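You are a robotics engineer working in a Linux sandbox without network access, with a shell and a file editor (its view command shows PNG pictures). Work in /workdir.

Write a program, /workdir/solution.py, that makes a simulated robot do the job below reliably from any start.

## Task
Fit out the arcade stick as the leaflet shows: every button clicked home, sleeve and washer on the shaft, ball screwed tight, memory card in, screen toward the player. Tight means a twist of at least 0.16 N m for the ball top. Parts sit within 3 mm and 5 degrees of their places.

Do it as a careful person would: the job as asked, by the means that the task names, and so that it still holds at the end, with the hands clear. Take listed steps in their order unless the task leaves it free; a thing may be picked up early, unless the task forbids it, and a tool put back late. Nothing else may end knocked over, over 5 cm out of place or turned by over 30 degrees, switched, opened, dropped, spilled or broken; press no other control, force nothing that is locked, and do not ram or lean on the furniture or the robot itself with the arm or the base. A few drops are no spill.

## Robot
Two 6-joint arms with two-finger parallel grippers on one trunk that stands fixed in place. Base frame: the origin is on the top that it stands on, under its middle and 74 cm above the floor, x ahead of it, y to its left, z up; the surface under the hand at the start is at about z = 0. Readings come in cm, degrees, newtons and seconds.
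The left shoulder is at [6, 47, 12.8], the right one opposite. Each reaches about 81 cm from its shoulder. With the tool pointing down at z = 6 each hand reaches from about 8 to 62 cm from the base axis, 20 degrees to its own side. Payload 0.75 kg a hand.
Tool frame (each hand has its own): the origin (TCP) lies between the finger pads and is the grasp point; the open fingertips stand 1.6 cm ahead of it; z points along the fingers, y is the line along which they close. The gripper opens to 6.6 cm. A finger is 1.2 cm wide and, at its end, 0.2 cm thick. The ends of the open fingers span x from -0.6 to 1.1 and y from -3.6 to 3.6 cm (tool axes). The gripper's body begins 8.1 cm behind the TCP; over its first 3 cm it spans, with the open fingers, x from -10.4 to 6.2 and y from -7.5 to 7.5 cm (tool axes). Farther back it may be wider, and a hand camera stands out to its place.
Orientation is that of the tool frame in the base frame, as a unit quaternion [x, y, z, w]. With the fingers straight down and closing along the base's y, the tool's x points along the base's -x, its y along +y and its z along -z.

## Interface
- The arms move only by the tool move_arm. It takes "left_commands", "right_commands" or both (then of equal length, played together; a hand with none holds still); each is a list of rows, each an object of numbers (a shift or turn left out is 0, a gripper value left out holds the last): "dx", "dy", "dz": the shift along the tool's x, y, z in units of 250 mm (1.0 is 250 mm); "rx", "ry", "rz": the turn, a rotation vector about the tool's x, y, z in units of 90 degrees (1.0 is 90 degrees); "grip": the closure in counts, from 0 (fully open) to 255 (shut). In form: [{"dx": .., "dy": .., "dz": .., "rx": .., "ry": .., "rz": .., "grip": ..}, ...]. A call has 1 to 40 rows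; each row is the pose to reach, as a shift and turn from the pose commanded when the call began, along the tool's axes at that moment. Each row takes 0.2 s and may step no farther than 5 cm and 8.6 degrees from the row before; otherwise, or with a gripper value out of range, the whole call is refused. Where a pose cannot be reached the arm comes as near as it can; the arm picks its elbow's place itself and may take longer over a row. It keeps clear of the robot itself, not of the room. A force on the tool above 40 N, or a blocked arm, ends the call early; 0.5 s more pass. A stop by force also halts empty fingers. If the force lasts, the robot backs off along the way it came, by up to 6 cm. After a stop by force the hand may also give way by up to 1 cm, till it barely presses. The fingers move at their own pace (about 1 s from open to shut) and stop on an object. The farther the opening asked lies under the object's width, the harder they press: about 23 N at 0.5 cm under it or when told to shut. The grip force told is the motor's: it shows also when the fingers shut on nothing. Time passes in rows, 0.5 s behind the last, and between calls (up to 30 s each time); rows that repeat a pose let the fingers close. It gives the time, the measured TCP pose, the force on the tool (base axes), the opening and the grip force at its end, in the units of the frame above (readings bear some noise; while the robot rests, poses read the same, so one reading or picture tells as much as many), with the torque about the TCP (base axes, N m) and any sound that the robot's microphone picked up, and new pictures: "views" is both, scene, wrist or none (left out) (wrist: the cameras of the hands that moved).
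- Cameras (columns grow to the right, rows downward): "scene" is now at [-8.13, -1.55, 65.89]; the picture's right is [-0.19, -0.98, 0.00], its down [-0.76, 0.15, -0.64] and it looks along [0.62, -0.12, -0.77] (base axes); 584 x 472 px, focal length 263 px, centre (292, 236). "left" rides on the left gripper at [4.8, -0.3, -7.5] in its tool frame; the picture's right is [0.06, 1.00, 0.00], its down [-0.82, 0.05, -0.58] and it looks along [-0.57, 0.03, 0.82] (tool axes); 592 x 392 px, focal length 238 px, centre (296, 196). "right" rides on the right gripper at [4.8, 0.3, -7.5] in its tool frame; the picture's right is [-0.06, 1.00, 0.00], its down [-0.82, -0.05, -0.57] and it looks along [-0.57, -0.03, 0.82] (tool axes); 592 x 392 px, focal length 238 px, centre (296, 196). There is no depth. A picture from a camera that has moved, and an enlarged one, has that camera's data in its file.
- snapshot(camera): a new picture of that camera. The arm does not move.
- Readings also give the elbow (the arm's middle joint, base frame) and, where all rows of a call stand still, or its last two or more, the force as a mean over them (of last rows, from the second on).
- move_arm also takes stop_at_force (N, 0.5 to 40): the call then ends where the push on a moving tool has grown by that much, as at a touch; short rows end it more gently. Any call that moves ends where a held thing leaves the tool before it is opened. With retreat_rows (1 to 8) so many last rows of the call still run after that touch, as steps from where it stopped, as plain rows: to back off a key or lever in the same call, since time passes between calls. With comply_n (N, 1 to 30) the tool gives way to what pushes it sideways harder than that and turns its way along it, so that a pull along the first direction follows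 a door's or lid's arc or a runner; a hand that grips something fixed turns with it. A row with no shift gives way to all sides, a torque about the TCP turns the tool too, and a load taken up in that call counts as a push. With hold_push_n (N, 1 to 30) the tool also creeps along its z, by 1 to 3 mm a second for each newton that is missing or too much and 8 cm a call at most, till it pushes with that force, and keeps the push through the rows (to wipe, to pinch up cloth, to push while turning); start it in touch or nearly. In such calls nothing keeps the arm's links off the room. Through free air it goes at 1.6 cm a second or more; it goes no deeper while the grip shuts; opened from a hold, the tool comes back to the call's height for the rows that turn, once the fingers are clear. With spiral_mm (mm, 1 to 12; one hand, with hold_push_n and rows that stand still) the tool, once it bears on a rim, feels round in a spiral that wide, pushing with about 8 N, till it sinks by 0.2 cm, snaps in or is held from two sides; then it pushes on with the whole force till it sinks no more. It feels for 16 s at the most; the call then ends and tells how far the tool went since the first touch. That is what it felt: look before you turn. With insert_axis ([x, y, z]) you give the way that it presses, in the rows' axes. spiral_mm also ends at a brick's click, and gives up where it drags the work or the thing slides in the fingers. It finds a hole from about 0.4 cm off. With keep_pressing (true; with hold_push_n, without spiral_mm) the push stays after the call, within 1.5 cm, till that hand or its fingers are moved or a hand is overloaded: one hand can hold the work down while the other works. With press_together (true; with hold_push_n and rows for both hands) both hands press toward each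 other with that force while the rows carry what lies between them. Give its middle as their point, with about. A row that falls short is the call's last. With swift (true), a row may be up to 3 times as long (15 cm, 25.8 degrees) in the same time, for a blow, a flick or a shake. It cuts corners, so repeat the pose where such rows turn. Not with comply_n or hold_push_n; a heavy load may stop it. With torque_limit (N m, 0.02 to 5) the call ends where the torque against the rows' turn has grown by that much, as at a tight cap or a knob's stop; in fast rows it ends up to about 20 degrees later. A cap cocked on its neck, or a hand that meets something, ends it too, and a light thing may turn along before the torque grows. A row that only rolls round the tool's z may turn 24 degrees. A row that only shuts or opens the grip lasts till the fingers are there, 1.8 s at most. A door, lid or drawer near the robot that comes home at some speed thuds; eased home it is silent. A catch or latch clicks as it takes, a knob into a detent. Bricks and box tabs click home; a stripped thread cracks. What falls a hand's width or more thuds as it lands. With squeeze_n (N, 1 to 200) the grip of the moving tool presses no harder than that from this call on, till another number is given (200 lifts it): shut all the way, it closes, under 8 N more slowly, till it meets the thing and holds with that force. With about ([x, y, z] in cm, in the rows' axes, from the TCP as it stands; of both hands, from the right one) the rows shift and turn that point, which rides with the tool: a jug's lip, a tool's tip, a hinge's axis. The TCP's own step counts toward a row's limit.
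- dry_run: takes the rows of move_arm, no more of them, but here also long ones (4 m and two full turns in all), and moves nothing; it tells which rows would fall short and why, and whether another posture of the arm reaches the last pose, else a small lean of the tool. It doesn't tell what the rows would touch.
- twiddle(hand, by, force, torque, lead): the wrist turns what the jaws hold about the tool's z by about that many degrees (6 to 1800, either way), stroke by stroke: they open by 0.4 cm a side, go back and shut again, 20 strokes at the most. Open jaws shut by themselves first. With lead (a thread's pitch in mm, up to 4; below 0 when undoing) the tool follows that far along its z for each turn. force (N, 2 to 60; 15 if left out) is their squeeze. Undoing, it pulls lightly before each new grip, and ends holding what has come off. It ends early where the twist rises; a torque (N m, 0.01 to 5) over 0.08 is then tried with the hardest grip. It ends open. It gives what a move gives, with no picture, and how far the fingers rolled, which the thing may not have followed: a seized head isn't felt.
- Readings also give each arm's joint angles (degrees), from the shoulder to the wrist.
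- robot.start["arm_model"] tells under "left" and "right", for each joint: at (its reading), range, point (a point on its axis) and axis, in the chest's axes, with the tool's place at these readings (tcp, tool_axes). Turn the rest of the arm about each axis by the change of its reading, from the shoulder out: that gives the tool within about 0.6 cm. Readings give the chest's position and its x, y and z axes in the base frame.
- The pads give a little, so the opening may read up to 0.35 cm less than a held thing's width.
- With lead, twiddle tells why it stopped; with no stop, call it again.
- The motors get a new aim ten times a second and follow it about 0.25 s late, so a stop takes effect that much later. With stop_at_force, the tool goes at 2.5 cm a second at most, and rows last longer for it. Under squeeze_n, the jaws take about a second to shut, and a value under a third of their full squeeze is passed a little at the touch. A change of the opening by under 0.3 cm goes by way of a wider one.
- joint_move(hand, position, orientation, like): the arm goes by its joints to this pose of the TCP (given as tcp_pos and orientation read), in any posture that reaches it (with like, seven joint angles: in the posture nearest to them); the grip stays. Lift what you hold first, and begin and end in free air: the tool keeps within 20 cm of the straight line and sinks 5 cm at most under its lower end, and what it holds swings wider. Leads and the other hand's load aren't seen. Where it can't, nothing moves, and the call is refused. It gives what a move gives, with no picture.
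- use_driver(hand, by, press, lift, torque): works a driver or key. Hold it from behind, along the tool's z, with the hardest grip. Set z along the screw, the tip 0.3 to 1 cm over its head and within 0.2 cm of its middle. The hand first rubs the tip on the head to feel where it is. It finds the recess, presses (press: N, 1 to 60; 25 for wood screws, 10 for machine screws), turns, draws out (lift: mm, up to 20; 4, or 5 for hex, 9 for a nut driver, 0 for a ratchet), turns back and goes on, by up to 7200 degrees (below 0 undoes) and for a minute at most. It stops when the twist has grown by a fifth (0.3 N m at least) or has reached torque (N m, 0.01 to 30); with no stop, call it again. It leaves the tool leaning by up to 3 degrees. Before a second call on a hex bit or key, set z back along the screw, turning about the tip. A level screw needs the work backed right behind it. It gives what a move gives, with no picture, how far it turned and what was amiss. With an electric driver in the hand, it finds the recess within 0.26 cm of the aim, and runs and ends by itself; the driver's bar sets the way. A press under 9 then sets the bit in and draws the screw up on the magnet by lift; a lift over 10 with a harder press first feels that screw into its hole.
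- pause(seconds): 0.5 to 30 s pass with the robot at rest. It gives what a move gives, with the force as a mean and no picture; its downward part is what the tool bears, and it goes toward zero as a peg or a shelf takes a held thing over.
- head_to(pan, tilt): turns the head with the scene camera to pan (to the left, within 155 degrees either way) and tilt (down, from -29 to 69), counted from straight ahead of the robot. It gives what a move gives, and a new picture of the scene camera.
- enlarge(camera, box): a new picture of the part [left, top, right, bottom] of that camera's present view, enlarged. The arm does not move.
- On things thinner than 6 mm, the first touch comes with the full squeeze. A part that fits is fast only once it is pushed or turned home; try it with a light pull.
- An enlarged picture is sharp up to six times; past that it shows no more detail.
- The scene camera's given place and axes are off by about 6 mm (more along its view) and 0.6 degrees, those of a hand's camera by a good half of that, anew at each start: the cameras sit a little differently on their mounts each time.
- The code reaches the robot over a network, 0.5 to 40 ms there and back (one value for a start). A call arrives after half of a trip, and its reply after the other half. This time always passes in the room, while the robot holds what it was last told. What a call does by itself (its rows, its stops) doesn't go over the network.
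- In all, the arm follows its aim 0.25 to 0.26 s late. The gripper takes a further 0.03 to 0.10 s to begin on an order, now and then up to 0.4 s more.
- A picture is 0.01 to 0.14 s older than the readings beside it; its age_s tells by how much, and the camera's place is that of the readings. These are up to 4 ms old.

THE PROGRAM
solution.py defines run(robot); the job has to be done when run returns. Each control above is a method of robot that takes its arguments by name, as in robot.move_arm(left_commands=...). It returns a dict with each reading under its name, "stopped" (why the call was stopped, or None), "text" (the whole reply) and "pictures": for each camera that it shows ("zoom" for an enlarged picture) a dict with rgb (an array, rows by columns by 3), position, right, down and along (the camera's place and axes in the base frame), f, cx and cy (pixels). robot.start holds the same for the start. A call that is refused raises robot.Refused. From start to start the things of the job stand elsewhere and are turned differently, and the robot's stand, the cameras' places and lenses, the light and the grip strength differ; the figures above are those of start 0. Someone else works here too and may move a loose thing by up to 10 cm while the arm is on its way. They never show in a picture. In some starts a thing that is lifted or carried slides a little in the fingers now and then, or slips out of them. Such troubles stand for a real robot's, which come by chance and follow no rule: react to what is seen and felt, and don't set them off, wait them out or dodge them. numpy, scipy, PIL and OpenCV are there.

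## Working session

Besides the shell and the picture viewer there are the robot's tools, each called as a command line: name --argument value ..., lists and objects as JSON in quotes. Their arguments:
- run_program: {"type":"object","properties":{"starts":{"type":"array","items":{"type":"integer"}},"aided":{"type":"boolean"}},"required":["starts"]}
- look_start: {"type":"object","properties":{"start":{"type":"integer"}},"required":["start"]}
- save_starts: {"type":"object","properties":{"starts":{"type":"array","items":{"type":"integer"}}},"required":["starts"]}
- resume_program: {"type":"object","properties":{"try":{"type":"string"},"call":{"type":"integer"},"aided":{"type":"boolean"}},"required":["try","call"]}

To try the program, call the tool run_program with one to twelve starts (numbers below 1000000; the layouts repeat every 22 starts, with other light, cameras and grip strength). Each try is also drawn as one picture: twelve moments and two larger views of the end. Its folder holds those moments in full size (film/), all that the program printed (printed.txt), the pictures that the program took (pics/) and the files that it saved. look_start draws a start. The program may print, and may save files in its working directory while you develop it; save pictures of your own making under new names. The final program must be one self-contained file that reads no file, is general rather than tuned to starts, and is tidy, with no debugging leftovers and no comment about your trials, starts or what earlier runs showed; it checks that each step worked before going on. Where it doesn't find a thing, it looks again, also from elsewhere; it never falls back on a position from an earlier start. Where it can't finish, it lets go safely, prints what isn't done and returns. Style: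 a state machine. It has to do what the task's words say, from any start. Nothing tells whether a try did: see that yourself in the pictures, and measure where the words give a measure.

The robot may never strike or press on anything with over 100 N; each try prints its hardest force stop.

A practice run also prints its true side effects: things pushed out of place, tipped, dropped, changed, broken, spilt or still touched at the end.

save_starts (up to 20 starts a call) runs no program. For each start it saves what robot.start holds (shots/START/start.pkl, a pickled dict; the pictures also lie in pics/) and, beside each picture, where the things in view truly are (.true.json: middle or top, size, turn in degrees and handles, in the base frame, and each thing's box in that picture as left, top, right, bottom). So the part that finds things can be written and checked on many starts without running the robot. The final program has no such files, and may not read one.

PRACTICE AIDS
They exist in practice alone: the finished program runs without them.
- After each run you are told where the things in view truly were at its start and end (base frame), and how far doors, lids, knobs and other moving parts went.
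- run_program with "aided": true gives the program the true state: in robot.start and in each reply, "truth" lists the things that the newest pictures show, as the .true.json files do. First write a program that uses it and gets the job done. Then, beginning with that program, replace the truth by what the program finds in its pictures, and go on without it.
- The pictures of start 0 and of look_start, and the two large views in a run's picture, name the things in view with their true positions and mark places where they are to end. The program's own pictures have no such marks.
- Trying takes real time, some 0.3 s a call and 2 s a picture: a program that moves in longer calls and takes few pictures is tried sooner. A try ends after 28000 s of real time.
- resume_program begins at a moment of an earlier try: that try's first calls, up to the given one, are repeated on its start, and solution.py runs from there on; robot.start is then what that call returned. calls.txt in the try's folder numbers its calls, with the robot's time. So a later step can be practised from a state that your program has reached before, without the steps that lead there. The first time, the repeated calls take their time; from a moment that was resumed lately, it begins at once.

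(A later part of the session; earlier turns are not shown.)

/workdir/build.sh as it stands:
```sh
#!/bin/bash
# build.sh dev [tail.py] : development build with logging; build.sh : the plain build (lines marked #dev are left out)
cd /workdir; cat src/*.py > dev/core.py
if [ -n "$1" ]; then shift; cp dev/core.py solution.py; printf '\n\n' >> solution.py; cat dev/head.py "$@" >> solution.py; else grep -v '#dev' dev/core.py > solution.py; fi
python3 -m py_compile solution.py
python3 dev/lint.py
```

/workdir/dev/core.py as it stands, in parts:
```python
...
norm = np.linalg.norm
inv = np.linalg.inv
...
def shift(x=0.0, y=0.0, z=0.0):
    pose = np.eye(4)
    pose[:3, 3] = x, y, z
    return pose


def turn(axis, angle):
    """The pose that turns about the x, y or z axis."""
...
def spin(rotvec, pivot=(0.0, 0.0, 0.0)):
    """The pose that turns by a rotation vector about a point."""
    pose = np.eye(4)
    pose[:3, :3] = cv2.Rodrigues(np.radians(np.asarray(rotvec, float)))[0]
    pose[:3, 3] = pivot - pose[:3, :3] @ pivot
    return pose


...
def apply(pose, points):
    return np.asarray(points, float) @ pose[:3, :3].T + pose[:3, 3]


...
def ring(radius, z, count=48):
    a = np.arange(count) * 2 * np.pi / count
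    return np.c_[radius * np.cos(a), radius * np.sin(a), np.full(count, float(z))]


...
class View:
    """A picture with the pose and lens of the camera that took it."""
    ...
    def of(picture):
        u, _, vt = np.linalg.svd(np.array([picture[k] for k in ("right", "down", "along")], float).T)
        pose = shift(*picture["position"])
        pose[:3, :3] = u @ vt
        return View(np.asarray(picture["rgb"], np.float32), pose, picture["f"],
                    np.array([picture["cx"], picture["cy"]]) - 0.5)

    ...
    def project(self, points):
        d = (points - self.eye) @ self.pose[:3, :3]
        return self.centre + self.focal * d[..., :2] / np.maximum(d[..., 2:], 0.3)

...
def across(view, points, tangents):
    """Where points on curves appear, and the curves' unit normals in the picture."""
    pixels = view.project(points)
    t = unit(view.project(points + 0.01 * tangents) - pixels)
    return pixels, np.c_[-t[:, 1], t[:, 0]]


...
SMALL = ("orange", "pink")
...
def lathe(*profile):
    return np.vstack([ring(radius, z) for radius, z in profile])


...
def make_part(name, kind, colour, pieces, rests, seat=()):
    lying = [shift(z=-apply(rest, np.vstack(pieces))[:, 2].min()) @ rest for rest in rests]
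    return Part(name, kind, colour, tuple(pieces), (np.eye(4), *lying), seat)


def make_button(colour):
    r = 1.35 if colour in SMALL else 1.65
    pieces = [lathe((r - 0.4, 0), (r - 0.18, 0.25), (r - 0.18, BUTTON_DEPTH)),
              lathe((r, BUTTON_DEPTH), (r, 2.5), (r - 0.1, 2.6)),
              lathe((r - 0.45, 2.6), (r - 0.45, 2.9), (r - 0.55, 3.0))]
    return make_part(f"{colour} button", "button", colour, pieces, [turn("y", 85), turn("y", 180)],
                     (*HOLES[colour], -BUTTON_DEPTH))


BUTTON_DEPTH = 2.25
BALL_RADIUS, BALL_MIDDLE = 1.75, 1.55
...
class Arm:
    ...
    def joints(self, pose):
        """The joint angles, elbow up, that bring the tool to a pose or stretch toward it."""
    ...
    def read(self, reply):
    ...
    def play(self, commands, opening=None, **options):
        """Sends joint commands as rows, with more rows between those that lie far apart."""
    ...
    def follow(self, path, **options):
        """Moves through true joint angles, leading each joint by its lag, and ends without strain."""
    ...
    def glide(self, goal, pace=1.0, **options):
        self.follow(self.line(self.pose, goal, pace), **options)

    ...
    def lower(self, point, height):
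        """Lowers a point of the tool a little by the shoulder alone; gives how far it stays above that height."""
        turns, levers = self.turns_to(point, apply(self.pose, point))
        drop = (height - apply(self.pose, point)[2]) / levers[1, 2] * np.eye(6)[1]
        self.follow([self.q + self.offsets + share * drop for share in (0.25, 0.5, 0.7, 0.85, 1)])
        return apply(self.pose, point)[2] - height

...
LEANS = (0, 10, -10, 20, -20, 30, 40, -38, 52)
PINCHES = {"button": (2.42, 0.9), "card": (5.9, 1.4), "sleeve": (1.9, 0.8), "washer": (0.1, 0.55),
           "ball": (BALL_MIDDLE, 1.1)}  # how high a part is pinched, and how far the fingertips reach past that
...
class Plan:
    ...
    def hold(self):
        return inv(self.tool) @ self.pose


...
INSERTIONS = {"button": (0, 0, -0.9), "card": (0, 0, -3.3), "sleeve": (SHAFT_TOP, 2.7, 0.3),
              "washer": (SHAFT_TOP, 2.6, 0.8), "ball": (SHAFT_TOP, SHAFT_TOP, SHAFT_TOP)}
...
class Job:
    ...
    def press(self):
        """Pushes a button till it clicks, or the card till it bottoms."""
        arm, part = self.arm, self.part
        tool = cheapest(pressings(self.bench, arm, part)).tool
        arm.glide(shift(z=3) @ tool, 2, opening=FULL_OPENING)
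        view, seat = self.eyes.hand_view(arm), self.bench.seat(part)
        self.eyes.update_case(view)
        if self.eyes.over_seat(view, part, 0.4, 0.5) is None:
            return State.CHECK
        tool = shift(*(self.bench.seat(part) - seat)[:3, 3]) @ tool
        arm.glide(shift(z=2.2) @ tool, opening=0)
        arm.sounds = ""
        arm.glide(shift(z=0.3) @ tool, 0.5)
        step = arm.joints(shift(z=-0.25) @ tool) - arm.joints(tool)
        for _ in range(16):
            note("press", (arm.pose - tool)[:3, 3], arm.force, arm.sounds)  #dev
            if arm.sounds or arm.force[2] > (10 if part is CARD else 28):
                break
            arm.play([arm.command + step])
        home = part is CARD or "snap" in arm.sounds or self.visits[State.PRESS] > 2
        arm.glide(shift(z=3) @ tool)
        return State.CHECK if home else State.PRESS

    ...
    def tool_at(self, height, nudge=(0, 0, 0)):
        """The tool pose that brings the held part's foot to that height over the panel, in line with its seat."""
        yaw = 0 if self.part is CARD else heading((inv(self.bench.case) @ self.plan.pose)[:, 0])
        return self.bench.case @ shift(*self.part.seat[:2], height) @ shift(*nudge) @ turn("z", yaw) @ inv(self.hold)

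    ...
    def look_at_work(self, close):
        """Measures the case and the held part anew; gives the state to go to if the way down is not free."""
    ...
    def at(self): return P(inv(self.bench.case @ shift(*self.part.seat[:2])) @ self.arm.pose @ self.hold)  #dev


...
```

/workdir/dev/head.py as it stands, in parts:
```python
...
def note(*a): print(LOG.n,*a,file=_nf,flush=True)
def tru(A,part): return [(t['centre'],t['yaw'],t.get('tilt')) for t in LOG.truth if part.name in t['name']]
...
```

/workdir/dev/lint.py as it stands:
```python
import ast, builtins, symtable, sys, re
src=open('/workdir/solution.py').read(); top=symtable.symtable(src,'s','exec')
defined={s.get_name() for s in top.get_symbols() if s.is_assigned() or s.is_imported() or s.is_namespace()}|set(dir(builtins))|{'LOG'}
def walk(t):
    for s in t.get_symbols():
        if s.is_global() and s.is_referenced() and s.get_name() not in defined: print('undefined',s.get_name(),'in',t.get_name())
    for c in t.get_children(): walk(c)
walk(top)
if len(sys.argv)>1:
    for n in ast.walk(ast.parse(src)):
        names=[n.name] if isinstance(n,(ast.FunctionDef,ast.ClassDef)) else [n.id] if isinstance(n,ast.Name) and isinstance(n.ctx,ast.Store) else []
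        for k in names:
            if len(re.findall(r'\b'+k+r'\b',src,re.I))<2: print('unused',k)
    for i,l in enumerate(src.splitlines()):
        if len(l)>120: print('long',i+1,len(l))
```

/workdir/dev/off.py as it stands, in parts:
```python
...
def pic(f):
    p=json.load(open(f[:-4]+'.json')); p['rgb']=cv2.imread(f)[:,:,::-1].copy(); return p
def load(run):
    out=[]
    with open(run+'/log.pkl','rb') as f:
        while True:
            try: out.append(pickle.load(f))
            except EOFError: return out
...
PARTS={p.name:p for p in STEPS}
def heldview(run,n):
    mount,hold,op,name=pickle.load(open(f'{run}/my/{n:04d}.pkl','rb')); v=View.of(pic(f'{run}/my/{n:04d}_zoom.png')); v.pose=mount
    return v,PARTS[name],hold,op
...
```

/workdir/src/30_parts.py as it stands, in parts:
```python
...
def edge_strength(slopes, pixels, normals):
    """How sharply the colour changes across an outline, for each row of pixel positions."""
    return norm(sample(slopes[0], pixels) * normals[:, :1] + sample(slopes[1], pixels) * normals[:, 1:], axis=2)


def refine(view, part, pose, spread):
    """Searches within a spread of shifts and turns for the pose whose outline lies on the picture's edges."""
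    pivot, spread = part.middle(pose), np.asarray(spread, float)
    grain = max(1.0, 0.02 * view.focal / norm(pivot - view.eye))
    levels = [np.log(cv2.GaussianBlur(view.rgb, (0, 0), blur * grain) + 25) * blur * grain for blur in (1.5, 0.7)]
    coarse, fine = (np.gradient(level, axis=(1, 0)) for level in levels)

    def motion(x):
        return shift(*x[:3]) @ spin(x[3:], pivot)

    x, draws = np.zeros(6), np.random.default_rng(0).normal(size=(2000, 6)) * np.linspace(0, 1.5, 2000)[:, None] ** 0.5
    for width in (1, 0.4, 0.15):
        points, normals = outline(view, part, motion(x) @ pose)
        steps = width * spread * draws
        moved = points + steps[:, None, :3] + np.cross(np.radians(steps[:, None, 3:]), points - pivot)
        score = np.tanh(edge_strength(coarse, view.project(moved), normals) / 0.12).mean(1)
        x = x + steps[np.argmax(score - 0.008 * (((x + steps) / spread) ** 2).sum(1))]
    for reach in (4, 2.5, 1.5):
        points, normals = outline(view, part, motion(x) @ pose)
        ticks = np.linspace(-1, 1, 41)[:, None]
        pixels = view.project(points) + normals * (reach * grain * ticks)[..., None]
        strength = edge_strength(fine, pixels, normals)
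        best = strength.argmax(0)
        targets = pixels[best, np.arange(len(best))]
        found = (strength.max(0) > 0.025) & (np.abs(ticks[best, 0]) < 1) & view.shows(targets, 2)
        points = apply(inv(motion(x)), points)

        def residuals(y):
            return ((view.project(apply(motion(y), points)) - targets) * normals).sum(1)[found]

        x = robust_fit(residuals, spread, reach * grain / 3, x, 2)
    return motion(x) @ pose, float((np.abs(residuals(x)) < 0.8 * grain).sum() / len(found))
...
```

View /tmp/m1.png

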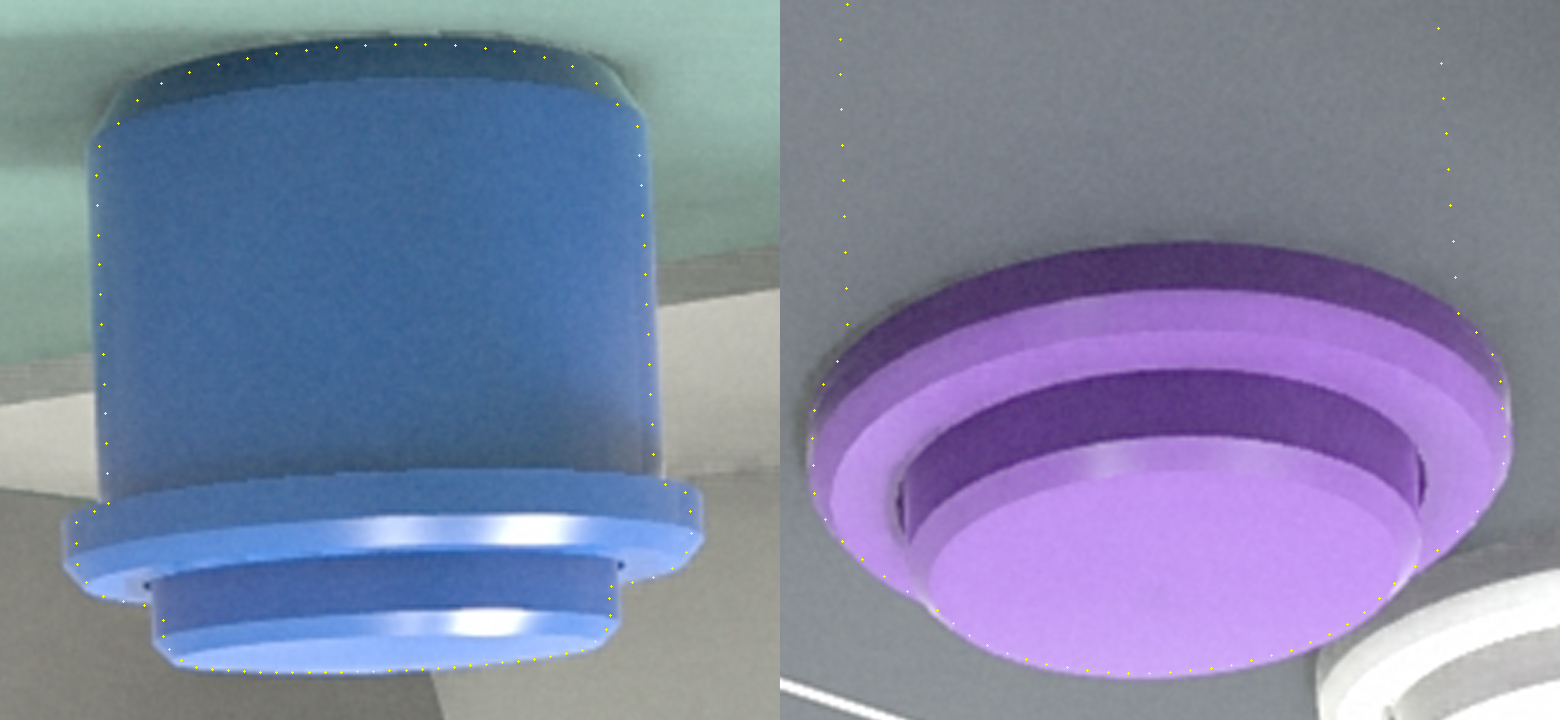

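```bash
cd /workdir && python3 - <<'E'
def sub(f,a,b,n=1):
    s=open(f).read(); assert a in s,(f,a); open(f,'w').write(s.replace(a,b,n))
f='src/30_parts.py'
sub(f,'''    levels = [np.log(cv2.GaussianBlur(view.rgb, (0, 0), blur * grain) + 25) * blur * grain for blur in (1.5, 0.7)]
    coarse, fine = (np.gradient(level, axis=(1, 0)) for level in levels)
''','''    soft, sharp = (cv2.GaussianBlur(view.rgb, (0, 0), blur * grain) for blur in (1.5, 0.7))
    coarse, fine, plain = (np.gradient(image, axis=(1, 0))
                           for image in (1.5 * grain * np.log(soft + 25), 0.7 * grain * np.log(sharp + 25), sharp))
''')
sub(f,'''        best = strength.argmax(0)
''','''        close = np.abs(ticks - ticks[strength.argmax(0), 0]) * reach < 0.9
        best = (edge_strength(plain, pixels, normals) * close).argmax(0)
''')
E
cat > dev/profilefit.py <<'E'
from off import *
from scipy.optimize import least_squares
fs=sorted(glob.glob('runs/023_start5/my/*.pkl')); D=[]
for i in (0,1,2,3,4,5,6,7,8,9,12,13,14):
    T,pose,name,tag=pickle.load(open(fs[i],'rb')); v=View.of(pic(fs[i][:-4]+'_zoom.png')); v.pose=T
    if tag=='loose': pose=refine(v,PARTS[name],pose,[.3,.3,.2,.1,.1,.1])[0]
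    D.append((v,pose@shift(z=core.BUTTON_DEPTH),PARTS[name].radius,tag,np.gradient(cv2.GaussianBlur(v.rgb,(0,0),0.9),axis=(1,0))))
# rings relative to flange bottom: (dr,z)
p0=np.array([-.3,-2.2, -.18,-1.96, 0,0, 0,.23, -.12,.35, -.45,.66, -.55,.76])
def ringpts(p,k,r,a): return np.c_[(r+p[2*k])*np.cos(a),(r+p[2*k])*np.sin(a),np.full(len(a),p[2*k+1])]
x=np.r_[p0,np.zeros(5*len(D))]
def pose_of(x,i): e=x[14+5*i:19+5*i]; return D[i][1]@shift(*e[:3])@spin([e[3],e[4],0])
for reach in (4,3,2,2):
    M=[]
    for i,(v,_,r,tag,g) in enumerate(D):
        T=pose_of(x,i); e=apply(inv(T),v.eye); a0=np.arctan2(e[1],e[0]); el=np.degrees(np.arctan2(e[2],norm(e[:2])))
        for k in range(7):
            if tag=='seated' and k<2 or k==0 and el>20: continue
            span=[1,1.35,1.4,1.7 if el<46 else 3.1,1.9 if el<50 else 3.1,1.7 if el<46 else 3.1,3.1][k]
            if k==1 and el>55: span=0.8
            a=a0+np.linspace(-span,span,40); P_=apply(T,ringpts(x,k,r,a)); px,n=across(v,P_,np.c_[-np.sin(a),np.cos(a),0*a]@T[:3,:3].T)
            t=np.linspace(-reach,reach,41); pp=px+n*t[:,None,None]; s=edge_strength(g,pp,n); b=s.argmax(0); ok=(b>0)&(b<40)&(s.max(0)>3)
            M.append((i,k,a[ok],pp[b,np.arange(40)][ok],n[ok]))
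    def res(x): return np.concatenate([((D[i][0].project(apply(pose_of(x,i),ringpts(x,k,D[i][2],a)))-t)*n).sum(1) for i,k,a,t,n in M]+[x[4:7]*1000,(x[14:].reshape(-1,5)*[.5,.5,.5,1,1]).ravel()])
    x=least_squares(res,x,loss='soft_l1',f_scale=.3).x
np.set_printoptions(precision=3); print(x[:14].reshape(-1,2).T); print(x[14:].reshape(-1,5).T); print(np.median(abs(res(x))))
E
./py dev/profilefit.py
```

```text
[[-0.329 -0.185 -0.001  0.001 -0.097 -0.444 -0.542]
 [-2.172 -1.925  0.     0.218  0.342  0.629  0.732]]
[[ 0.052  0.098  0.099  0.172  0.129  0.186 -0.002  0.047  0.067  0.112 -0.123 -0.03   0.035]
 [-0.048 -0.042 -0.09  -0.1   -0.124 -0.126 -0.043 -0.06   0.027  0.027 -0.321 -0.009 -0.061]
 [ 0.259  0.235  0.199  0.212  0.116  0.143  0.216  0.223  0.226  0.247  0.041  0.078  0.05 ]
 [-0.161 -0.073  0.003 -0.021 -0.065  0.001 -0.289  0.046  0.083 -0.153 -0.123 -0.103 -0.31 ]
 [-0.172 -0.104  0.32   0.216  0.059  0.218  0.154  0.019 -0.265 -0.048  0.108  0.13   0.096]]
0.21049221139848265
```

```bash
cd /workdir && cat > dev/ed.py <<'E'
def sub(f,a,b,n=1):
    import glob
    f=glob.glob(f'/workdir/src/{f}*')[0] if f[0].isdigit() else f
    s=open(f).read(); assert a in s,(f,a); open(f,'w').write(s.replace(a,b,n))
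def between(f,a,b,new):
    import glob
    f=glob.glob(f'/workdir/src/{f}*')[0]
    s=open(f).read(); i=s.index(a); j=s.index(b,i+1); open(f,'w').write(s[:i]+new+s[j:])
E
cat > /tmp/e.py <<'E'
from ed import *
between('30','    r = 1.35 if','    return make_part(f"{colour}','''    r = 1.375 if colour in SMALL else 1.675
    pieces = [lathe((r - 0.335, 0), (r - 0.19, 0.25), (r - 0.19, BUTTON_DEPTH)),
              lathe((r, BUTTON_DEPTH), (r, 2.42), (r - 0.1, 2.55)),
              lathe((r - 0.45, 2.55), (r - 0.45, 2.845), (r - 0.55, 2.95))]
''')
sub('30','BUTTON_DEPTH = 2.25','BUTTON_DEPTH = 2.2')
sub('50','"button": (2.42, 0.9)','"button": (2.32, 0.85)')
sub('70','arm.play([arm.command + step])','arm.play([arm.command + step * (2 if arm.force[2] < 3 else 1)])')
E
./py /tmp/e.py; ./build.sh dev
cat > brief.py <<'E'
#!/usr/bin/env python3
"""one line per part: the states gone through"""
import sys,glob,re
for pat in sys.argv[1:]:
  for r in sorted(glob.glob(f'runs/{pat}*')):
    print(r); cur=None; out=[]
    for l in open(r+'/notes.txt'):
        m=re.match(r'(\d+) == (\w+) (.*) (left|right) ([\d.]+)',l)
        if m:
            if m[3]!=cur: cur=m[3]; out.append([f'  {m[1]} {cur.split()[0]}:'])
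            out[-1].append(m[2].lower()+('(L)' if m[4]=='left' and m[2]!='CHOOSE' else ''))
        elif '!!' in l: out[-1].append('!!'+l.split('blocked')[1].strip()[:60])
    plain=0
    for o in out:
        s=' '.join(x for x in o[1:] if x!='choose'); s=re.sub(r'(\b\S+)( \1(?= |$))+',lambda m:f'{m[1]}*{m[0].count(" ")+1}',s)
        if s.replace('prepare survey calibrate ','') in ('grasp carry insert press check','grasp carry insert check','examine grasp carry insert press check'): plain+=1
        else: print(o[0],s[:400])
    print('  plain:',plain)
E
chmod +x brief.py
```

```text
(no output)
```

run_program --starts '[5,3,7,1]' --aided true

```text
start 5: the program crashed; ended at 841 s after 625 calls; force stops 0; side effects: stick ball is still touched; picture: runs/024_start5/film.png
truly, at the start (base frame, cm): arcade stick case middle [27.8, -13.4, 4.5], turned -89.0 degrees; shaft sleeve middle [8.6, -18.0, 1.3], turned -26.0 degrees; dust washer middle [23.5, 10.6, 1.9], turned -94.0 degrees; memory card middle [38.1, 9.7, 3.3], turned -110.0 degrees; large red button middle [13.1, -30.5, 1.5], turned 118.0 degrees; large yellow button middle [29.9, -32.2, 1.5], turned -99.0 degrees; large green button middle [25.8, -46.8, 1.5], turned -52.0 degrees; large blue button middle [53.7, -43.9, 1.5], turned -171.0 degrees; large white button middle [40.0, -36.1, 1.5], turned 150.0 degrees; large purple button middle [13.5, -11.0, 1.5], turned 54.0 degrees; small orange button middle [25.0, -38.8, 1.5], turned 1.0 degrees; small pink button middle [40.8, -17.1, 1.5], turned -130.0 degrees; ball top middle [11.2, 2.7, 1.6], turned -14.0 degrees; leaflet middle [59.2, 53.0, 13.3], turned -90.0 degrees; red scrap tray middle [36.3, 34.0, 1.3],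 turned -90.0 degrees; new fan middle [23.3, 35.5, 2.8], turned -90.0 degrees
truly, at the end (base frame, cm): arcade stick case middle [27.8, -13.3, 4.5], turned -89.0 degrees; shaft sleeve middle [26.4, -4.6, 6.6], turned -110.0 degrees; dust washer middle [26.3, -4.6, 5.4], turned 137.0 degrees; memory card middle [33.9, -10.9, 5.0], turned -89.0 degrees; large red button middle [23.2, -14.2, 4.6], turned 104.0 degrees; large yellow button middle [24.6, -18.0, 4.6], turned -114.0 degrees; large green button middle [24.7, -21.8, 4.6], turned -20.0 degrees; large blue button middle [27.2, -14.8, 4.6], turned -103.0 degrees; large white button middle [28.6, -18.6, 4.6], turned -173.0 degrees; large purple button middle [28.7, -22.4, 4.6], turned 4.0 degrees; small orange button middle [34.1, -20.0, 4.6], turned 0.0 degrees; small pink button middle [34.2, -23.8, 4.6], turned -112.0 degrees; ball top middle [26.4, -4.5, 10.3], turned 11.0 degrees; peg holder middle [23.5, 10.6, 1.2], turned -94.0 degrees; new fan middle [23.3, 35.5, 2.8], turned -90.0 degrees; fan holder middle [23.3, 35.5, 0.9], turned -90.0 degrees
Traceback (most recent call last):
  File "solution.py", line 1702, in run
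    Job(robot).run()
    ~~~~~~~~~~~~~~^^
  File "solution.py", line 1319, in run
    state = getattr(self, state.name.lower())()
  File "solution.py", line 1540, in screw
    height = self.regrip_ball(-150, LIGHT_SQUEEZE)
             ^^^^^^^^^^^^^^^^
AttributeError: 'Job' object has no attribute 'regrip_ball'

start 3: the program crashed; ended at 715 s after 491 calls; force stops 0; side effects: stick ball is still touched; picture: runs/024_start3/film.png
truly, at the start (base frame, cm): arcade stick case middle [27.4, -16.9, 4.5], turned -93.0 degrees; shaft sleeve middle [31.9, 3.3, 1.3], turned -131.0 degrees; dust washer middle [15.2, 7.1, 1.9], turned -93.0 degrees; memory card middle [43.2, 16.2, 3.3], turned -34.0 degrees; large red button middle [50.7, -38.3, 1.5], turned 165.0 degrees; large yellow button middle [42.5, -22.8, 1.5], turned 5.0 degrees; large green button middle [20.3, -42.3, 1.5], turned 80.0 degrees; large blue button middle [26.5, -35.3, 1.5], turned 112.0 degrees; large white button middle [43.2, -47.9, 1.5], turned 18.0 degrees; large purple button middle [34.4, -40.8, 1.5], turned 163.0 degrees; small orange button middle [11.2, -17.5, 1.5], turned 4.0 degrees; small pink button middle [40.9, -33.1, 1.5], turned -64.0 degrees; ball top middle [42.2, 4.4, 1.6], turned 15.0 degrees; peg holder middle [15.2, 7.1, 1.2], turned -93.0 degrees; leaflet middle [57.5, -11.2, 13.3], turned -87.0 degrees; red scrap tray middle [36.3, 34.0, 1.3], turned -90.0 degrees
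truly, at the end (base frame, cm): arcade stick case middle [27.3, -16.9, 4.5], turned -93.0 degrees; shaft sleeve middle [26.6, -8.1, 6.6], turned 172.0 degrees; dust washer middle [26.6, -8.1, 5.4], turned -157.0 degrees; memory card middle [33.7, -15.0, 5.0], turned -93.0 degrees; large red button middle [22.7, -17.5, 4.6], turned -31.0 degrees; large yellow button middle [23.8, -21.4, 4.6], turned 9.0 degrees; large green button middle [23.6, -25.2, 4.6], turned 100.0 degrees; large blue button middle [26.7, -18.4, 4.6], turned 114.0 degrees; large white button middle [27.8, -22.3, 4.6], turned 72.0 degrees; large purple button middle [27.6, -26.0, 4.6], turned -172.0 degrees; small orange button middle [33.2, -24.0, 4.6], turned -33.0 degrees; small pink button middle [33.0, -27.8, 4.6], turned -35.0 degrees; ball top middle [26.6, -8.1, 10.3], turned 43.0 degrees; peg holder middle [15.2, 7.1, 1.2], turned -93.0 degrees; new fan middle [23.3, 35.5, 2.8], turned -90.0 degrees; fan holder middle [23.3, 35.5, 0.9], turned -90.0 degrees
Traceback (most recent call last):
  File "solution.py", line 1702, in run
    Job(robot).run()
    ~~~~~~~~~~~~~~^^
  File "solution.py", line 1319, in run
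    state = getattr(self, state.name.lower())()
  File "solution.py", line 1540, in screw
    height = self.regrip_ball(-150, LIGHT_SQUEEZE)
             ^^^^^^^^^^^^^^^^
AttributeError: 'Job' object has no attribute 'regrip_ball'

start 7: the program ran to its end; ended at 704 s after 478 calls; force stops 0; side effects: none; picture: runs/024_start7/film.png
truly, at the start (base frame, cm): arcade stick case middle [27.9, -13.1, 4.5], turned -91.0 degrees; shaft sleeve middle [37.6, 7.8, 1.3], turned 62.0 degrees; dust washer middle [22.1, 10.2, 1.9], turned -95.0 degrees; memory card middle [5.6, -8.4, 3.3], turned -109.0 degrees; large red button middle [18.3, -37.8, 1.5], turned 8.0 degrees; large yellow button middle [30.6, -31.8, 1.5], turned 65.0 degrees; large green button middle [44.0, -32.6, 1.5], turned -86.0 degrees; large blue button middle [42.3, -26.1, 1.5], turned -7.0 degrees; large white button middle [44.2, -18.2, 1.5], turned 87.0 degrees; large purple button middle [38.4, -34.6, 1.5], turned -1.0 degrees; small orange button middle [44.3, -13.1, 1.5], turned 111.0 degrees; small pink button middle [27.7, -43.5, 1.5], turned 45.0 degrees; ball top middle [36.9, 13.8, 1.6], turned 13.0 degrees; peg holder middle [22.1, 10.2, 1.2], turned -95.0 degrees; leaflet middle [58.7, -11.0, 13.3], turned -92.0 degrees; new fan middle [23.3, 35.5, 2.8], turned -90.0 degrees
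truly, at the end (base frame, cm): arcade stick case middle [27.9, -13.1, 4.5], turned -91.0 degrees; shaft sleeve middle [37.6, 7.8, 1.3], turned 62.0 degrees; dust washer middle [22.1, 10.2, 1.9], turned -95.0 degrees; memory card middle [34.2, -11.0, 5.0], turned -91.0 degrees; large red button middle [23.3, -13.9, 4.6], turned 26.0 degrees; large yellow button middle [24.5, -17.7, 4.6], turned 32.0 degrees; large green button middle [24.5, -21.5, 4.6], turned -104.0 degrees; large blue button middle [27.3, -14.6, 4.6], turned 14.0 degrees; large white button middle [28.5, -18.5, 4.6], turned 83.0 degrees; large purple button middle [28.4, -22.3, 4.7], turned 32.0 degrees; small orange button middle [34.0, -20.1, 4.6], turned 105.0 degrees; small pink button middle [33.9, -23.8, 4.6], turned 80.0 degrees; ball top middle [36.9, 13.8, 1.6], turned 13.0 degrees; new fan middle [23.3, 35.5, 2.8], turned -90.0 degrees; fan holder middle [23.3, 35.5, 0.9], turned -90.0 degrees; red scrap tray middle [36.3, 34.0, 1.3], turned -90.0 degrees
sleeve: no progress in SURVEY
Not done: sleeve, washer, ball top

start 1: the program crashed; ended at 626 s after 443 calls; force stops 0; side effects: stick ball is still touched; picture: runs/024_start1/film.png
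truly, at the start (base frame, cm): arcade stick case middle [29.2, -13.5, 4.5], turned -89.0 degrees; shaft sleeve middle [22.8, 15.9, 1.3], turned -179.0 degrees; dust washer middle [25.4, 4.8, 1.9], turned -90.0 degrees; memory card middle [43.6, -5.8, 3.3], turned 135.0 degrees; large red button middle [44.8, -15.6, 1.5], turned -73.0 degrees; large yellow button middle [15.3, -30.3, 1.5], turned 115.0 degrees; large green button middle [35.8, -46.3, 1.5], turned 92.0 degrees; large blue button middle [16.2, -2.1, 1.5], turned -87.0 degrees; large white button middle [42.2, -27.9, 1.5], turned -176.0 degrees; large purple button middle [16.3, -16.6, 1.5], turned 75.0 degrees; small orange button middle [39.5, -34.1, 1.5], turned 125.0 degrees; small pink button middle [2.0, -33.5, 1.5], turned 80.0 degrees; ball top middle [42.8, 0.7, 1.6], turned -175.0 degrees; peg holder middle [25.4, 4.8, 1.2], turned -90.0 degrees; leaflet middle [59.2, -14.0, 13.3], turned -90.0 degrees; new fan middle [23.3, 35.5, 2.8], turned -90.0 degrees
truly, at the end (base frame, cm): arcade stick case middle [29.2, -13.5, 4.5], turned -89.0 degrees; shaft sleeve middle [27.9, -4.7, 6.6], turned -176.0 degrees; dust washer middle [27.9, -4.7, 5.4], turned -165.0 degrees; memory card middle [35.3, -11.2, 5.0], turned -89.0 degrees; large red button middle [24.6, -14.4, 4.6], turned -56.0 degrees; large yellow button middle [26.0, -18.1, 4.6], turned 104.0 degrees; large green button middle [26.1, -21.9, 4.6], turned 139.0 degrees; large blue button middle [28.6, -15.0, 4.6], turned -24.0 degrees; large white button middle [30.0, -18.8, 4.6], turned -147.0 degrees; large purple button middle [30.1, -22.6, 4.6], turned 101.0 degrees; small orange button middle [35.5, -20.2, 4.6], turned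 163.0 degrees; small pink button middle [35.6, -24.0, 4.6], turned 27.0 degrees; ball top middle [27.9, -4.7, 10.2], turned -130.0 degrees; peg holder middle [25.4, 4.8, 1.2], turned -90.0 degrees; new fan middle [23.3, 35.5, 2.8], turned -90.0 degrees; fan holder middle [23.3, 35.5, 0.9], turned -90.0 degrees
Traceback (most recent call last):
  File "solution.py", line 1702, in run
    Job(robot).run()
    ~~~~~~~~~~~~~~^^
  File "solution.py", line 1319, in run
    state = getattr(self, state.name.lower())()
  File "solution.py", line 1540, in screw
    height = self.regrip_ball(-150, LIGHT_SQUEEZE)
             ^^^^^^^^^^^^^^^^
AttributeError: 'Job' object has no attribute 'regrip_ball'
```

```bash
cd /workdir; ./brief.py 024
```

```text
runs/024_start1
  47 white: grasp*2 carry insert press check
  284 memory: examine survey examine grasp carry insert press check
  333 sleeve: calibrate(L)*2 grasp(L) carry(L) insert(L) check(L)
  398 ball: examine grasp put_down examine grasp carry insert thread screw
  plain: 8
runs/024_start3
  263 memory: examine survey examine calibrate(L)*2 grasp(L) put_down(L) examine(L) grasp carry insert press check
  352 sleeve: survey grasp carry insert*2 check
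  393 washer: grasp carry insert*2 check
  427 ball: examine grasp put_down examine grasp carry insert thread carry insert thread carry insert thread screw
  plain: 8
runs/024_start5
  237 orange: grasp survey grasp carry insert press check
  316 sleeve: grasp carry insert*2 check
  355 washer: calibrate(L) grasp(L) carry(L) insert(L)*10 put_down(L) grasp carry insert*10 put_down grasp carry insert*2 check
  561 ball: examine grasp carry insert thread carry insert thread carry insert thread carry insert thread screw
  plain: 8
runs/024_start7
  232 orange: grasp carry insert carry insert press check
  320 sleeve: survey calibrate(L) survey(L) calibrate(L) survey(L) calibrate(L) survey(L) calibrate(L) survey(L) calibrate(L) survey(L) calibrate(L) survey(L) calibrate(L) survey(L) calibrate(L) survey(L) calibrate(L) survey(L) calibrate(L) survey(L) calibrate(L) survey(L) calibrate(L) finish(L)
  plain: 8
```

```bash
cd /workdir && cat > notes.sh <<'E'
#!/bin/bash
# notes.sh RUN FROM TO [grep pattern]
awk -v a=$2 -v b=$3 '$1>=a && $1<=b' /workdir/runs/$1/notes.txt | grep -E "${4:-.}" | sed -E 's/ +/ /g; s/\[ /[/g; s/, /,/g' | cut -c1-${W:-170}
E
chmod +x notes.sh; ./notes.sh 024_start7 28 48 'press|over|check'; echo; ./notes.sh 024_start5 355 560 'held|lowered|calib|choose|locate|gripped|put' | head -64
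```

```text
39 over_seat [-0. -0.02 0.1 -0.38 0.07] 0.94
41 press [-0.02 -0.08 0.14] [0.4 0.8 -0.9] heard: snap
44 over_seat [-0.01 -0.03 0.09 -0.22 0.15] 0.84
44 check 0.09344584494927366 [([28.4,-22.3,4.7],32.0,0)]

355 choose 4.4 left 0.5 [23.83 10.6 3.03 -0. -0. ]
363 calib left [-0.32 0.12 0.07 2.26 0.97 1.42 -0. -0.09 0.03 -0.14 0.08 0.18 0.09 0.05] mount [5.02 -0.17 -7.23] res [0.21 0.1 0.04]
363 choose 2.4 left 0.5 [23.83 10.6 3.03 -0. -0. ]
365 locate True True [23.35 10.91 1.93 0.01 0. ] 1.0 [([23.5,10.6,1.9],-94.0,0)]
367 locate False True [23.38 10.86 1.87 0.01 0. ] 0.97 [([23.5,10.6,1.9],-94.0,0)]
371 gripped [0.09 -0. 0.11 0.28 -0.04] 3.71 3.8 hold [0.29 -0.08 1.26 0.18 -0.22]
373 held [0.28 0.01 1.26 0.51 1.82] 0.98 3.71
375 held [0.27 0. 1.31 0.76 0.91] 1.0 3.71
378 held [0.26 0.01 1.32 0.78 -0.26] 0.97 3.71
381 lowered [0.08 0.08 2.64 -0.22 0.73] [-1.7 6.1 -1. ] [([26.4,-4.5,8.1],-111.0,6)]
384 held [0.26 0.01 1.3 1.25 -5.37] 0.94 3.71
386 lowered [0.07 -0. 2.57 -0.23 0.43] [0.8 -2.3 0.1] [([26.4,-4.5,8.0],-110.0,2)]
389 held [0.25 0.01 1.31 1.53 -6.18] 0.97 3.71
391 lowered [0.2 0.01 2.65 -0.23 0.38] [-0.4 3.5 -1.2] [([26.3,-4.7,8.1],-111.0,2)]
394 held [0.26 0.01 1.23 -0.22 -5.77] 0.95 3.71
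396 lowered [0.17 0.1 2.94 -0.06 -0.2 ] [1.5 -1.5 1.2] [([26.5,-4.6,8.4],-111.0,1)]
399 held [0.26 0.01 1.23 -0.74 -5.62] 1.0 3.71
401 lowered [0.01 0.08 2.53 -0.21 0.25] [-0.1 2.9 1.6] [([26.4,-4.5,8.0],-111.0,1)]
404 held [0.26 0.01 1.23 -0.79 -5.63] 0.98 3.67
406 lowered [0.1 0.01 2.76 0.02 0.08] [-2.8 6. -1.6] [([26.4,-4.6,8.2],-111.0,1)]
409 held [0.26 0.01 1.22 -0.88 -5.53] 0.97 3.67
413 lowered [0.25 0.1 2.83 -0.22 0.06] [-2.8 7. -2.1] [([26.5,-4.7,8.4],-112.0,1)]
416 held [0.26 0.01 1.23 -1.09 -2.93] 0.98 3.67
418 lowered [-0.04 0.18 2.55 -0.2 0.23] [-0.3 -0.1 4.7] [([26.5,-4.4,8.0],-112.0,1)]
421 held [0.26 0.01 1.22 -0.88 -2.98] 0.98 3.67
424 lowered [-0.04 -0.05 2.55 -0.16 0.66] [-0.8 0.5 2.1] [([26.3,-4.4,8.0],-112.0,1)]
427 held [0.26 0.01 1.23 -0.92 -3.71] 0.97 3.67
431 lowered [0.1 -0.08 2.41 -0.18 0.61] [-0.7 2.1 1.1] [([26.3,-4.6,8.0],-112.0,4)]
434 held [0.25 0.02 1.1 -3.75 -3.69] 0.94 3.67
436 put [10.02 -8.13 1.02 -0.35 -1.07] [-0.02 0.01 1. ]
438 choose 1.2 right 0.0 [10.02 -7.87 2.58 0. -0. ]
442 locate True True [9.74 -7.86 0.11 -0. 0. ] 1.0 [([9.9,-8.3,0.1],-126.0,0)]
444 locate False True [9.7 -7.84 0.11 -0. 0. ] 1.0 [([9.9,-8.3,0.1],-126.0,0)]
448 gripped [-0.01 0.09 0.07 0.05 -0.06] 3.59 3.8 hold [0.35 -0.01 1.67 -0.06 0.05]
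450 held [0.8 -0. 1.52 0.98 0.31] 0.89 3.59
452 held [0.81 -0.01 1.45 1.11 0.28] 0.89 3.59
455 held [0.82 -0.01 1.45 1.22 0.1 ] 0.84 3.59
459 lowered [-0.11 -0. 2.67 0.15 -0.05] [-0.4 -1.5 3.8] [([26.4,-4.5,8.0],137.0,0)]
462 held [0.82 -0.01 1.45 1.26 0.28] 0.86 3.59
469 lowered [-0.05 0.09 2.61 0.26 -0.1 ] [-0.5 -1. 2.8] [([26.5,-4.5,8.0],137.0,1)]
472 held [0.83 -0.01 1.44 1.18 1.95] 0.88 3.59
474 lowered [-0.02 0.05 2.62 -0.18 0. ] [-0.3 -1.2 4.1] [([26.4,-4.6,8.0],137.0,4)]
477 held [0.83 -0.01 1.41 1.17 5.39] 0.86 3.59
480 lowered [-0.04 0.09 2.62 -0.18 -0.41] [-1.1 -1.1 2.2] [([26.5,-4.6,8.0],137.0,1)]
483 held [0.83 -0.01 1.42 1.16 6.12] 0.83 3.59
486 lowered [-0.08 0.03 2.64 -0.26 -0.48] [-1.8 -3.2 1.5] [([26.4,-4.5,8.0],137.0,1)]
489 held [0.83 -0.01 1.42 1.07 6.03] 0.84 3.59
494 lowered [-0.05 -0.1 2.61 -0.09 0.08] [-0.1 -1. 2.9] [([26.3,-4.5,8.0],137.0,1)]
497 held [0.83 -0.01 1.41 1.3 6.43] 0.89 3.59
500 lowered [0.08 0.08 2.61 -0.34 -0.35] [-0.1 -0.9 1.8] [([26.5,-4.7,8.0],137.0,1)]
503 held [0.83 -0.01 1.41 1.09 6.42] 0.86 3.59
505 lowered [-0.14 0.15 2.6 -0.28 -0.26] [-0.7 -0.8 3.4] [([26.5,-4.4,8.0],137.0,1)]
508 held [0.83 -0.01 1.42 1.22 6.51] 0.83 3.59
510 lowered [-0.18 -0.1 2.63 -0.21 -0.31] [-0.8 -1. 3.7] [([26.3,-4.4,8.0],137.0,1)]
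513 held [0.84 -0.01 1.41 1.2 6.65] 0.88 3.59
518 lowered [0.08 -0.08 2.63 -0.03 -0.32] [-1.2 -0.4 3.1] [([26.3,-4.7,8.0],137.0,0)]
520 held [0.81 -0.02 1.46 1.26 7.28] 0.94 3.59
525 put [44.23 -48.1 0.14 -1.35 -0.6 ] [-0.01 0.02 1. ]
527 choose 0.4 right 0.0 [44.48 -48.1 1.7 0. -0. ]
529 locate True True [44.23 -48.09 -0.08 -0. 0. ] 1.0 [([44.1,-48.3,0.1],134.0,0)]
531 locate False True [44.25 -48.03 -0.06 -0. 0.01] 1.0 [([44.1,-48.3,0.1],134.0,0)]
535 gripped [0.11 0.01 0.11 -0.2 0.03] 3.59 3.8 hold [0.36 -0. 1.71 -0.2 -0.02]
537 held [0.38 -0.02 1.67 -0.12 0.07] 0.86 3.59
539 held [0.4 -0.02 1.59 0.43 0.45] 0.83 3.59
```

```bash
cd /workdir && ./notes.sh 024_start5 561 630 'held|lowered|stroke|pulled|exam|hole'; cat > dev/t10.py <<'E'
def go(j):
    A=j.arm; part=j.part; clear,close,free=INSERTIONS[part.kind]
    for k in range(10):
        nudge=apply(turn('z',k*137),[0.12*(k>0),0,0])
        A.glide(j.tool_at(clear+0.6)); j.look_at_work(True); A.glide(j.tool_at(close+0.5,nudge),0.3)
        foot=j.hold[:3,3]; target=apply(j.tool_at(close,nudge),foot)
        r=A.lower(foot,target[2]-0.35); note('T lowered',nudge[:2],j.at(),A.force,tru(A,part))
        for radius in (0.08,0.14,0.2):
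            if j.at()[2]<close-0.25: break
            A.follow([A.joints(j.tool_at(close-0.4,nudge+p)) for p in [*ring(radius,0,10),*ring(radius,0,10)[:2],np.zeros(3)]])
            note('T   circle',radius,j.at(),A.force,tru(A,part))
    A.glide(j.tool_at(clear+3))
E
./resume.py 024_start5 376 dev/t10.py
```

```text
564 hole 0
564 examined -3 [-0. -0. 1.] [([11.2,2.7,1.6],-14.0,0)]
575 held [0.18 -0. 2.11 0.01 0.4 ] 0.81 3.31
578 held [0.15 -0.01 2.14 0.01 0.4 ] 0.84 3.31
581 held [0.16 -0.01 2.14 0.01 0.4 ] 0.89 3.31
586 lowered [0.01 -0.02 3.58 -0.21 -0.76] [-0.7 -3.1 0.8] [([26.2,-4.4,10.5],125.0,2)]
587 first stroke [0.01 -0.15 3.56 -0.51 -1.35] [0. 0.9 0. ] [([26.0,-4.5,10.6],15.0,3)]
589 held [0.16 -0.01 2.12 0.01 0.4 ] 0.92 3.35
589 pulled [0.09 -0.36 4.11 -0.4 -3.09] [-0.1 -1.1 -0.9] [([25.9,-4.5,11.0],15.0,3)]
592 held [0.14 -0.01 2.13 0.01 0.4 ] 0.88 3.31
595 held [0.16 -0.01 2.13 0.01 0.4 ] 0.94 3.31
597 lowered [-0.08 0.06 3.6 -0.58 -0.46] [-0.2 -1.8 0.2] [([26.2,-4.3,10.5],125.0,1)]
598 first stroke [-0.14 0.03 3.59 -0.9 -0.82] [-0.6 0.1 0.3] [([26.1,-4.3,10.5],15.0,2)]
600 held [0.16 -0.01 2.11 0.01 0.4 ] 0.91 3.39
600 pulled [-0.11 -0.2 4.14 -0.38 -2.53] [0.4 -0.2 -1. ] [([26.1,-4.3,11.1],15.0,2)]
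603 held [0.15 -0.01 2.12 0.01 0.4 ] 0.94 3.31
606 held [0.16 -0.01 2.12 0.01 0.4 ] 0.88 3.31
610 lowered [0.09 -0. 3.56 -0.55 -0.57] [0.2 0.9 4.1] [([26.2,-4.5,10.5],125.0,2)]
611 first stroke [0.15 0.27 3.43 -0.66 -1.07] [1.6 2.8 1.9] [([26.4,-4.7,10.5],9.0,3)]
613 held [0.28 -0. 2.04 0.01 0.4 ] 0.92 3.35
613 pulled [0.34 0.04 4.02 -0.24 -2.85] [0.7 1.8 -0.5] [([26.4,-4.7,10.9],9.0,3)]
616 held [0.27 -0.01 2.04 0.01 0.4 ] 0.88 3.31
619 held [0.28 -0.01 2.05 0.01 0.4 ] 0.88 3.31
622 lowered [0.01 0.26 3.47 -0.49 -1.06] [-0.9 -2.4 -1.7] [([26.4,-4.4,10.4],119.0,7)]
623 first stroke [0.11 0.27 3.29 -0.85 -1.9 ] [0.2 0.6 2.8] [([26.4,-4.5,10.3],11.0,0)]
625 held [0.2 -0.01 2.27 0.01 0.4 ] 0.89 3.39
625 pulled [0.21 0.06 3.36 -0.33 -3.62] [-0.2 -0.9 -7.7] [([26.4,-4.5,10.3],11.0,0)]
call 375 INSERT washer
```

resume_program --try "024_start5" --call 375 --aided true

```text
start 5: the program ran to its end; ended at 638 s after 74 calls; force stops 0; side effects: stick washer is still touched; picture: runs/025_start5/film.png
truly, at the start (base frame, cm): arcade stick case middle [27.8, -13.4, 4.5], turned -89.0 degrees; shaft sleeve middle [8.6, -18.0, 1.3], turned -26.0 degrees; dust washer middle [23.5, 10.6, 1.9], turned -94.0 degrees; memory card middle [38.1, 9.7, 3.3], turned -110.0 degrees; large red button middle [13.1, -30.5, 1.5], turned 118.0 degrees; large yellow button middle [29.9, -32.2, 1.5], turned -99.0 degrees; large green button middle [25.8, -46.8, 1.5], turned -52.0 degrees; large blue button middle [53.7, -43.9, 1.5], turned -171.0 degrees; large white button middle [40.0, -36.1, 1.5], turned 150.0 degrees; large purple button middle [13.5, -11.0, 1.5], turned 54.0 degrees; small orange button middle [25.0, -38.8, 1.5], turned 1.0 degrees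; small pink button middle [40.8, -17.1, 1.5], turned -130.0 degrees; ball top middle [11.2, 2.7, 1.6], turned -14.0 degrees; leaflet middle [59.2, 53.0, 13.3], turned -90.0 degrees; red scrap tray middle [36.3, 34.0, 1.3], turned -90.0 degrees; new fan middle [23.3, 35.5, 2.8], turned -90.0 degrees
truly, at the end (base frame, cm): arcade stick case middle [27.8, -13.4, 4.5], turned -89.0 degrees; shaft sleeve middle [26.4, -4.6, 6.6], turned -126.0 degrees; dust washer middle [26.4, -4.4, 11.8], turned -112.0 degrees; memory card middle [34.0, -11.0, 5.0], turned -89.0 degrees; large red button middle [23.2, -14.3, 4.6], turned 104.0 degrees; large yellow button middle [24.6, -18.0, 4.6], turned -114.0 degrees; large green button middle [24.7, -21.8, 4.6], turned -20.0 degrees; large blue button middle [27.2, -14.9, 4.6], turned -103.0 degrees; large white button middle [28.6, -18.6, 4.6], turned -173.0 degrees; large purple button middle [28.7, -22.4, 4.6], turned 4.0 degrees; small orange button middle [34.2, -20.0, 4.6], turned 0.0 degrees; small pink button middle [34.2, -23.8, 4.6], turned -112.0 degrees; ball top middle [11.2, 2.7, 1.6], turned -14.0 degrees; peg holder middle [23.5, 10.6, 1.2], turned -94.0 degrees; memory module middle [20.0, -62.6, 2.4], turned 0.0 degrees; processor fan middle [35.0, -63.5, 0.8], turned -90.0 degrees
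```

```bash
cd /workdir && ./notes.sh 025_start5 0 999 'T |held'
```

```text
4 held [0.27 0.01 1.32 0.83 -0.25] 0.95 3.71
6 T lowered [0. 0.] [0.06 0.01 2.55 0.11 0.47] [-0.8 1.5 2.1] [([26.3,-4.5,8.0],-110.0,1)]
7 T circle 0.08 [0.14 -0.08 1.91 -0.15 -0.06] [0. -1.6 -0.8] [([26.3,-4.6,7.4],-110.0,2)]
10 held [0.27 0.01 1.31 0.97 -1.02] 0.94 3.71
12 T lowered [-0.09 0.08] [-0.12 0.12 2.61 -0.1 0.49] [-1.9 4.5 -2.6] [([26.5,-4.3,8.0],-110.0,1)]
13 T circle 0.08 [0.01 0.1 2.56 0.17 -0.46] [0.7 -4.3 5.2] [([26.4,-4.5,8.0],-110.0,2)]
14 T circle 0.14 [-0.03 0.08 1.97 0.05 -0.07] [0.7 -1.8 -0.8] [([26.4,-4.5,7.4],-110.0,1)]
17 held [0.26 0.01 1.32 1.05 -1.28] 0.95 3.71
19 T lowered [0.01 -0.12] [0.06 -0.04 2.59 -0.03 0.25] [-0.8 0.4 2.5] [([26.3,-4.5,8.0],-110.0,1)]
20 T circle 0.08 [0.1 -0.16 2.64 0.15 -0.63] [-1.4 4.6 -0.9] [([26.2,-4.5,8.1],-110.0,1)]
21 T circle 0.14 [0.02 -0.06 1.73 0.15 0.11] [2.4 -6.4 0.6] [([26.3,-4.5,7.2],-110.0,0)]
24 held [0.27 0.01 1.31 0.79 -0.66] 0.95 3.71
26 T lowered [0.08 0.09] [0.14 0.14 2.61 -0.03 0.09] [-0.5 3.4 -1.1] [([26.5,-4.6,8.0],-110.0,2)]
27 T circle 0.08 [0.18 0.04 2.52 0.11 -0.46] [-1.7 4.4 -1.7] [([26.4,-4.6,8.0],-111.0,4)]
28 T circle 0.14 [0.27 0.16 2.54 0.11 -0.45] [2.3 -4.1 3.8] [([26.5,-4.7,8.0],-111.0,4)]
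29 T circle 0.2 [0.1 0.12 2.51 0.2 -0.53] [-0.7 2. 0.4] [([26.5,-4.5,8.0],-111.0,5)]
32 held [0.27 0.01 1.31 0.25 5.41] 0.97 3.71
34 T lowered [-0.12 -0.02] [-0.07 0.07 2.57 -0.24 0.46] [-1.1 3.8 -1.6] [([26.4,-4.4,8.0],-111.0,1)]
35 T circle 0.08 [0.03 0. 2.36 0.26 -0.39] [1.8 -5.2 3.4] [([26.3,-4.5,7.8],-112.0,14)]
36 T circle 0.14 [0.03 0.04 2.06 -0.09 -0.26] [1.6 -5.4 0.7] [([26.4,-4.5,7.5],-112.0,14)]
39 held [0.25 0. 1.29 1.24 -6.86] 0.89 3.67
41 T lowered [0.1 -0.07] [0.3 0. 3.11 0.07 -0.13] [-1.4 6.9 -1.8] [([26.4,-4.8,8.5],-111.0,2)]
42 T circle 0.08 [0.33 -0.07 3.01 0.17 -0.93] [-0.5 -0.2 0.8] [([26.3,-4.8,8.5],-111.0,1)]
43 T circle 0.14 [0.13 -0.02 1.96 0.21 0.06] [-1.1 1.8 -1.9] [([26.3,-4.6,7.4],-112.0,3)]
46 held [0.25 0.01 1.27 0.35 -2.55] 0.98 3.67
48 T lowered [-0.02 0.12] [0.15 0.22 2.82 -0.33 0.13] [0. -3. 0.8] [([26.6,-4.6,8.3],-112.0,1)]
49 T circle 0.08 [0.17 0.15 2.55 0.32 -0.54] [0.6 -2.6 2.6] [([26.5,-4.6,8.0],-112.0,1)]
50 T circle 0.14 [0.19 0.07 2.35 -0. -0.58] [2.1 -5.5 6.6] [([26.4,-4.6,7.8],-113.0,15)]
51 T circle 0.2 [0.14 0.11 2.34 0.05 -0.33] [-0.1 -2.4 2.1] [([26.4,-4.6,7.8],-114.0,19)]
54 held [0.29 0.01 1.24 -1.72 17.84] 0.98 3.67
56 T lowered [-0.06 -0.1 ] [-0.01 -0.02 2.5 -0.2 0.13] [0.2 1.3 0. ] [([26.4,-4.5,8.0],-111.0,1)]
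57 T circle 0.08 [0.12 -0.07 2.38 0.24 -0.24] [0.6 -1. 1.7] [([26.3,-4.6,7.9],-112.0,13)]
58 T circle 0.14 [0.02 -0. 2.07 0.04 -0.26] [1.2 -0.7 0. ] [([26.3,-4.5,7.6],-112.0,13)]
61 held [0.26 0.01 1.24 -0.79 6.57] 0.98 3.67
63 T lowered [0.12 0.03] [0.26 0.08 2.57 -0.12 0.29] [0.8 -1.2 2.4] [([26.4,-4.8,8.0],-112.0,4)]
64 T circle 0.08 [0.17 -0.03 2.57 0.02 -0.26] [-1.9 4.5 -1.4] [([26.3,-4.7,8.0],-113.0,5)]
65 T circle 0.14 [0.3 0.11 2.57 0.31 -0.64] [-1.7 1.5 -0.6] [([26.4,-4.8,8.0],-113.0,5)]
66 T circle 0.2 [0.33 0.02 2.55 -0.08 -0.75] [-0.3 1.1 0.6] [([26.4,-4.9,8.0],-113.0,6)]
69 held [0.28 0.01 1.22 -1.83 14.42] 0.98 3.67
71 T lowered [-0.11 0.05] [-0.1 0.11 2.61 -0.35 0.36] [0.3 1.4 -0.4] [([26.5,-4.4,8.0],-112.0,1)]
72 T circle 0.08 [0.07 0.11 2.55 0.34 -0.63] [0.7 -1.4 2.8] [([26.5,-4.6,8.0],-112.0,2)]
73 T circle 0.14 [-0.05 0.07 1.94 -0.11 0.14] [1.1 -2.2 -0.4] [([26.4,-4.5,7.4],-112.0,1)]
```

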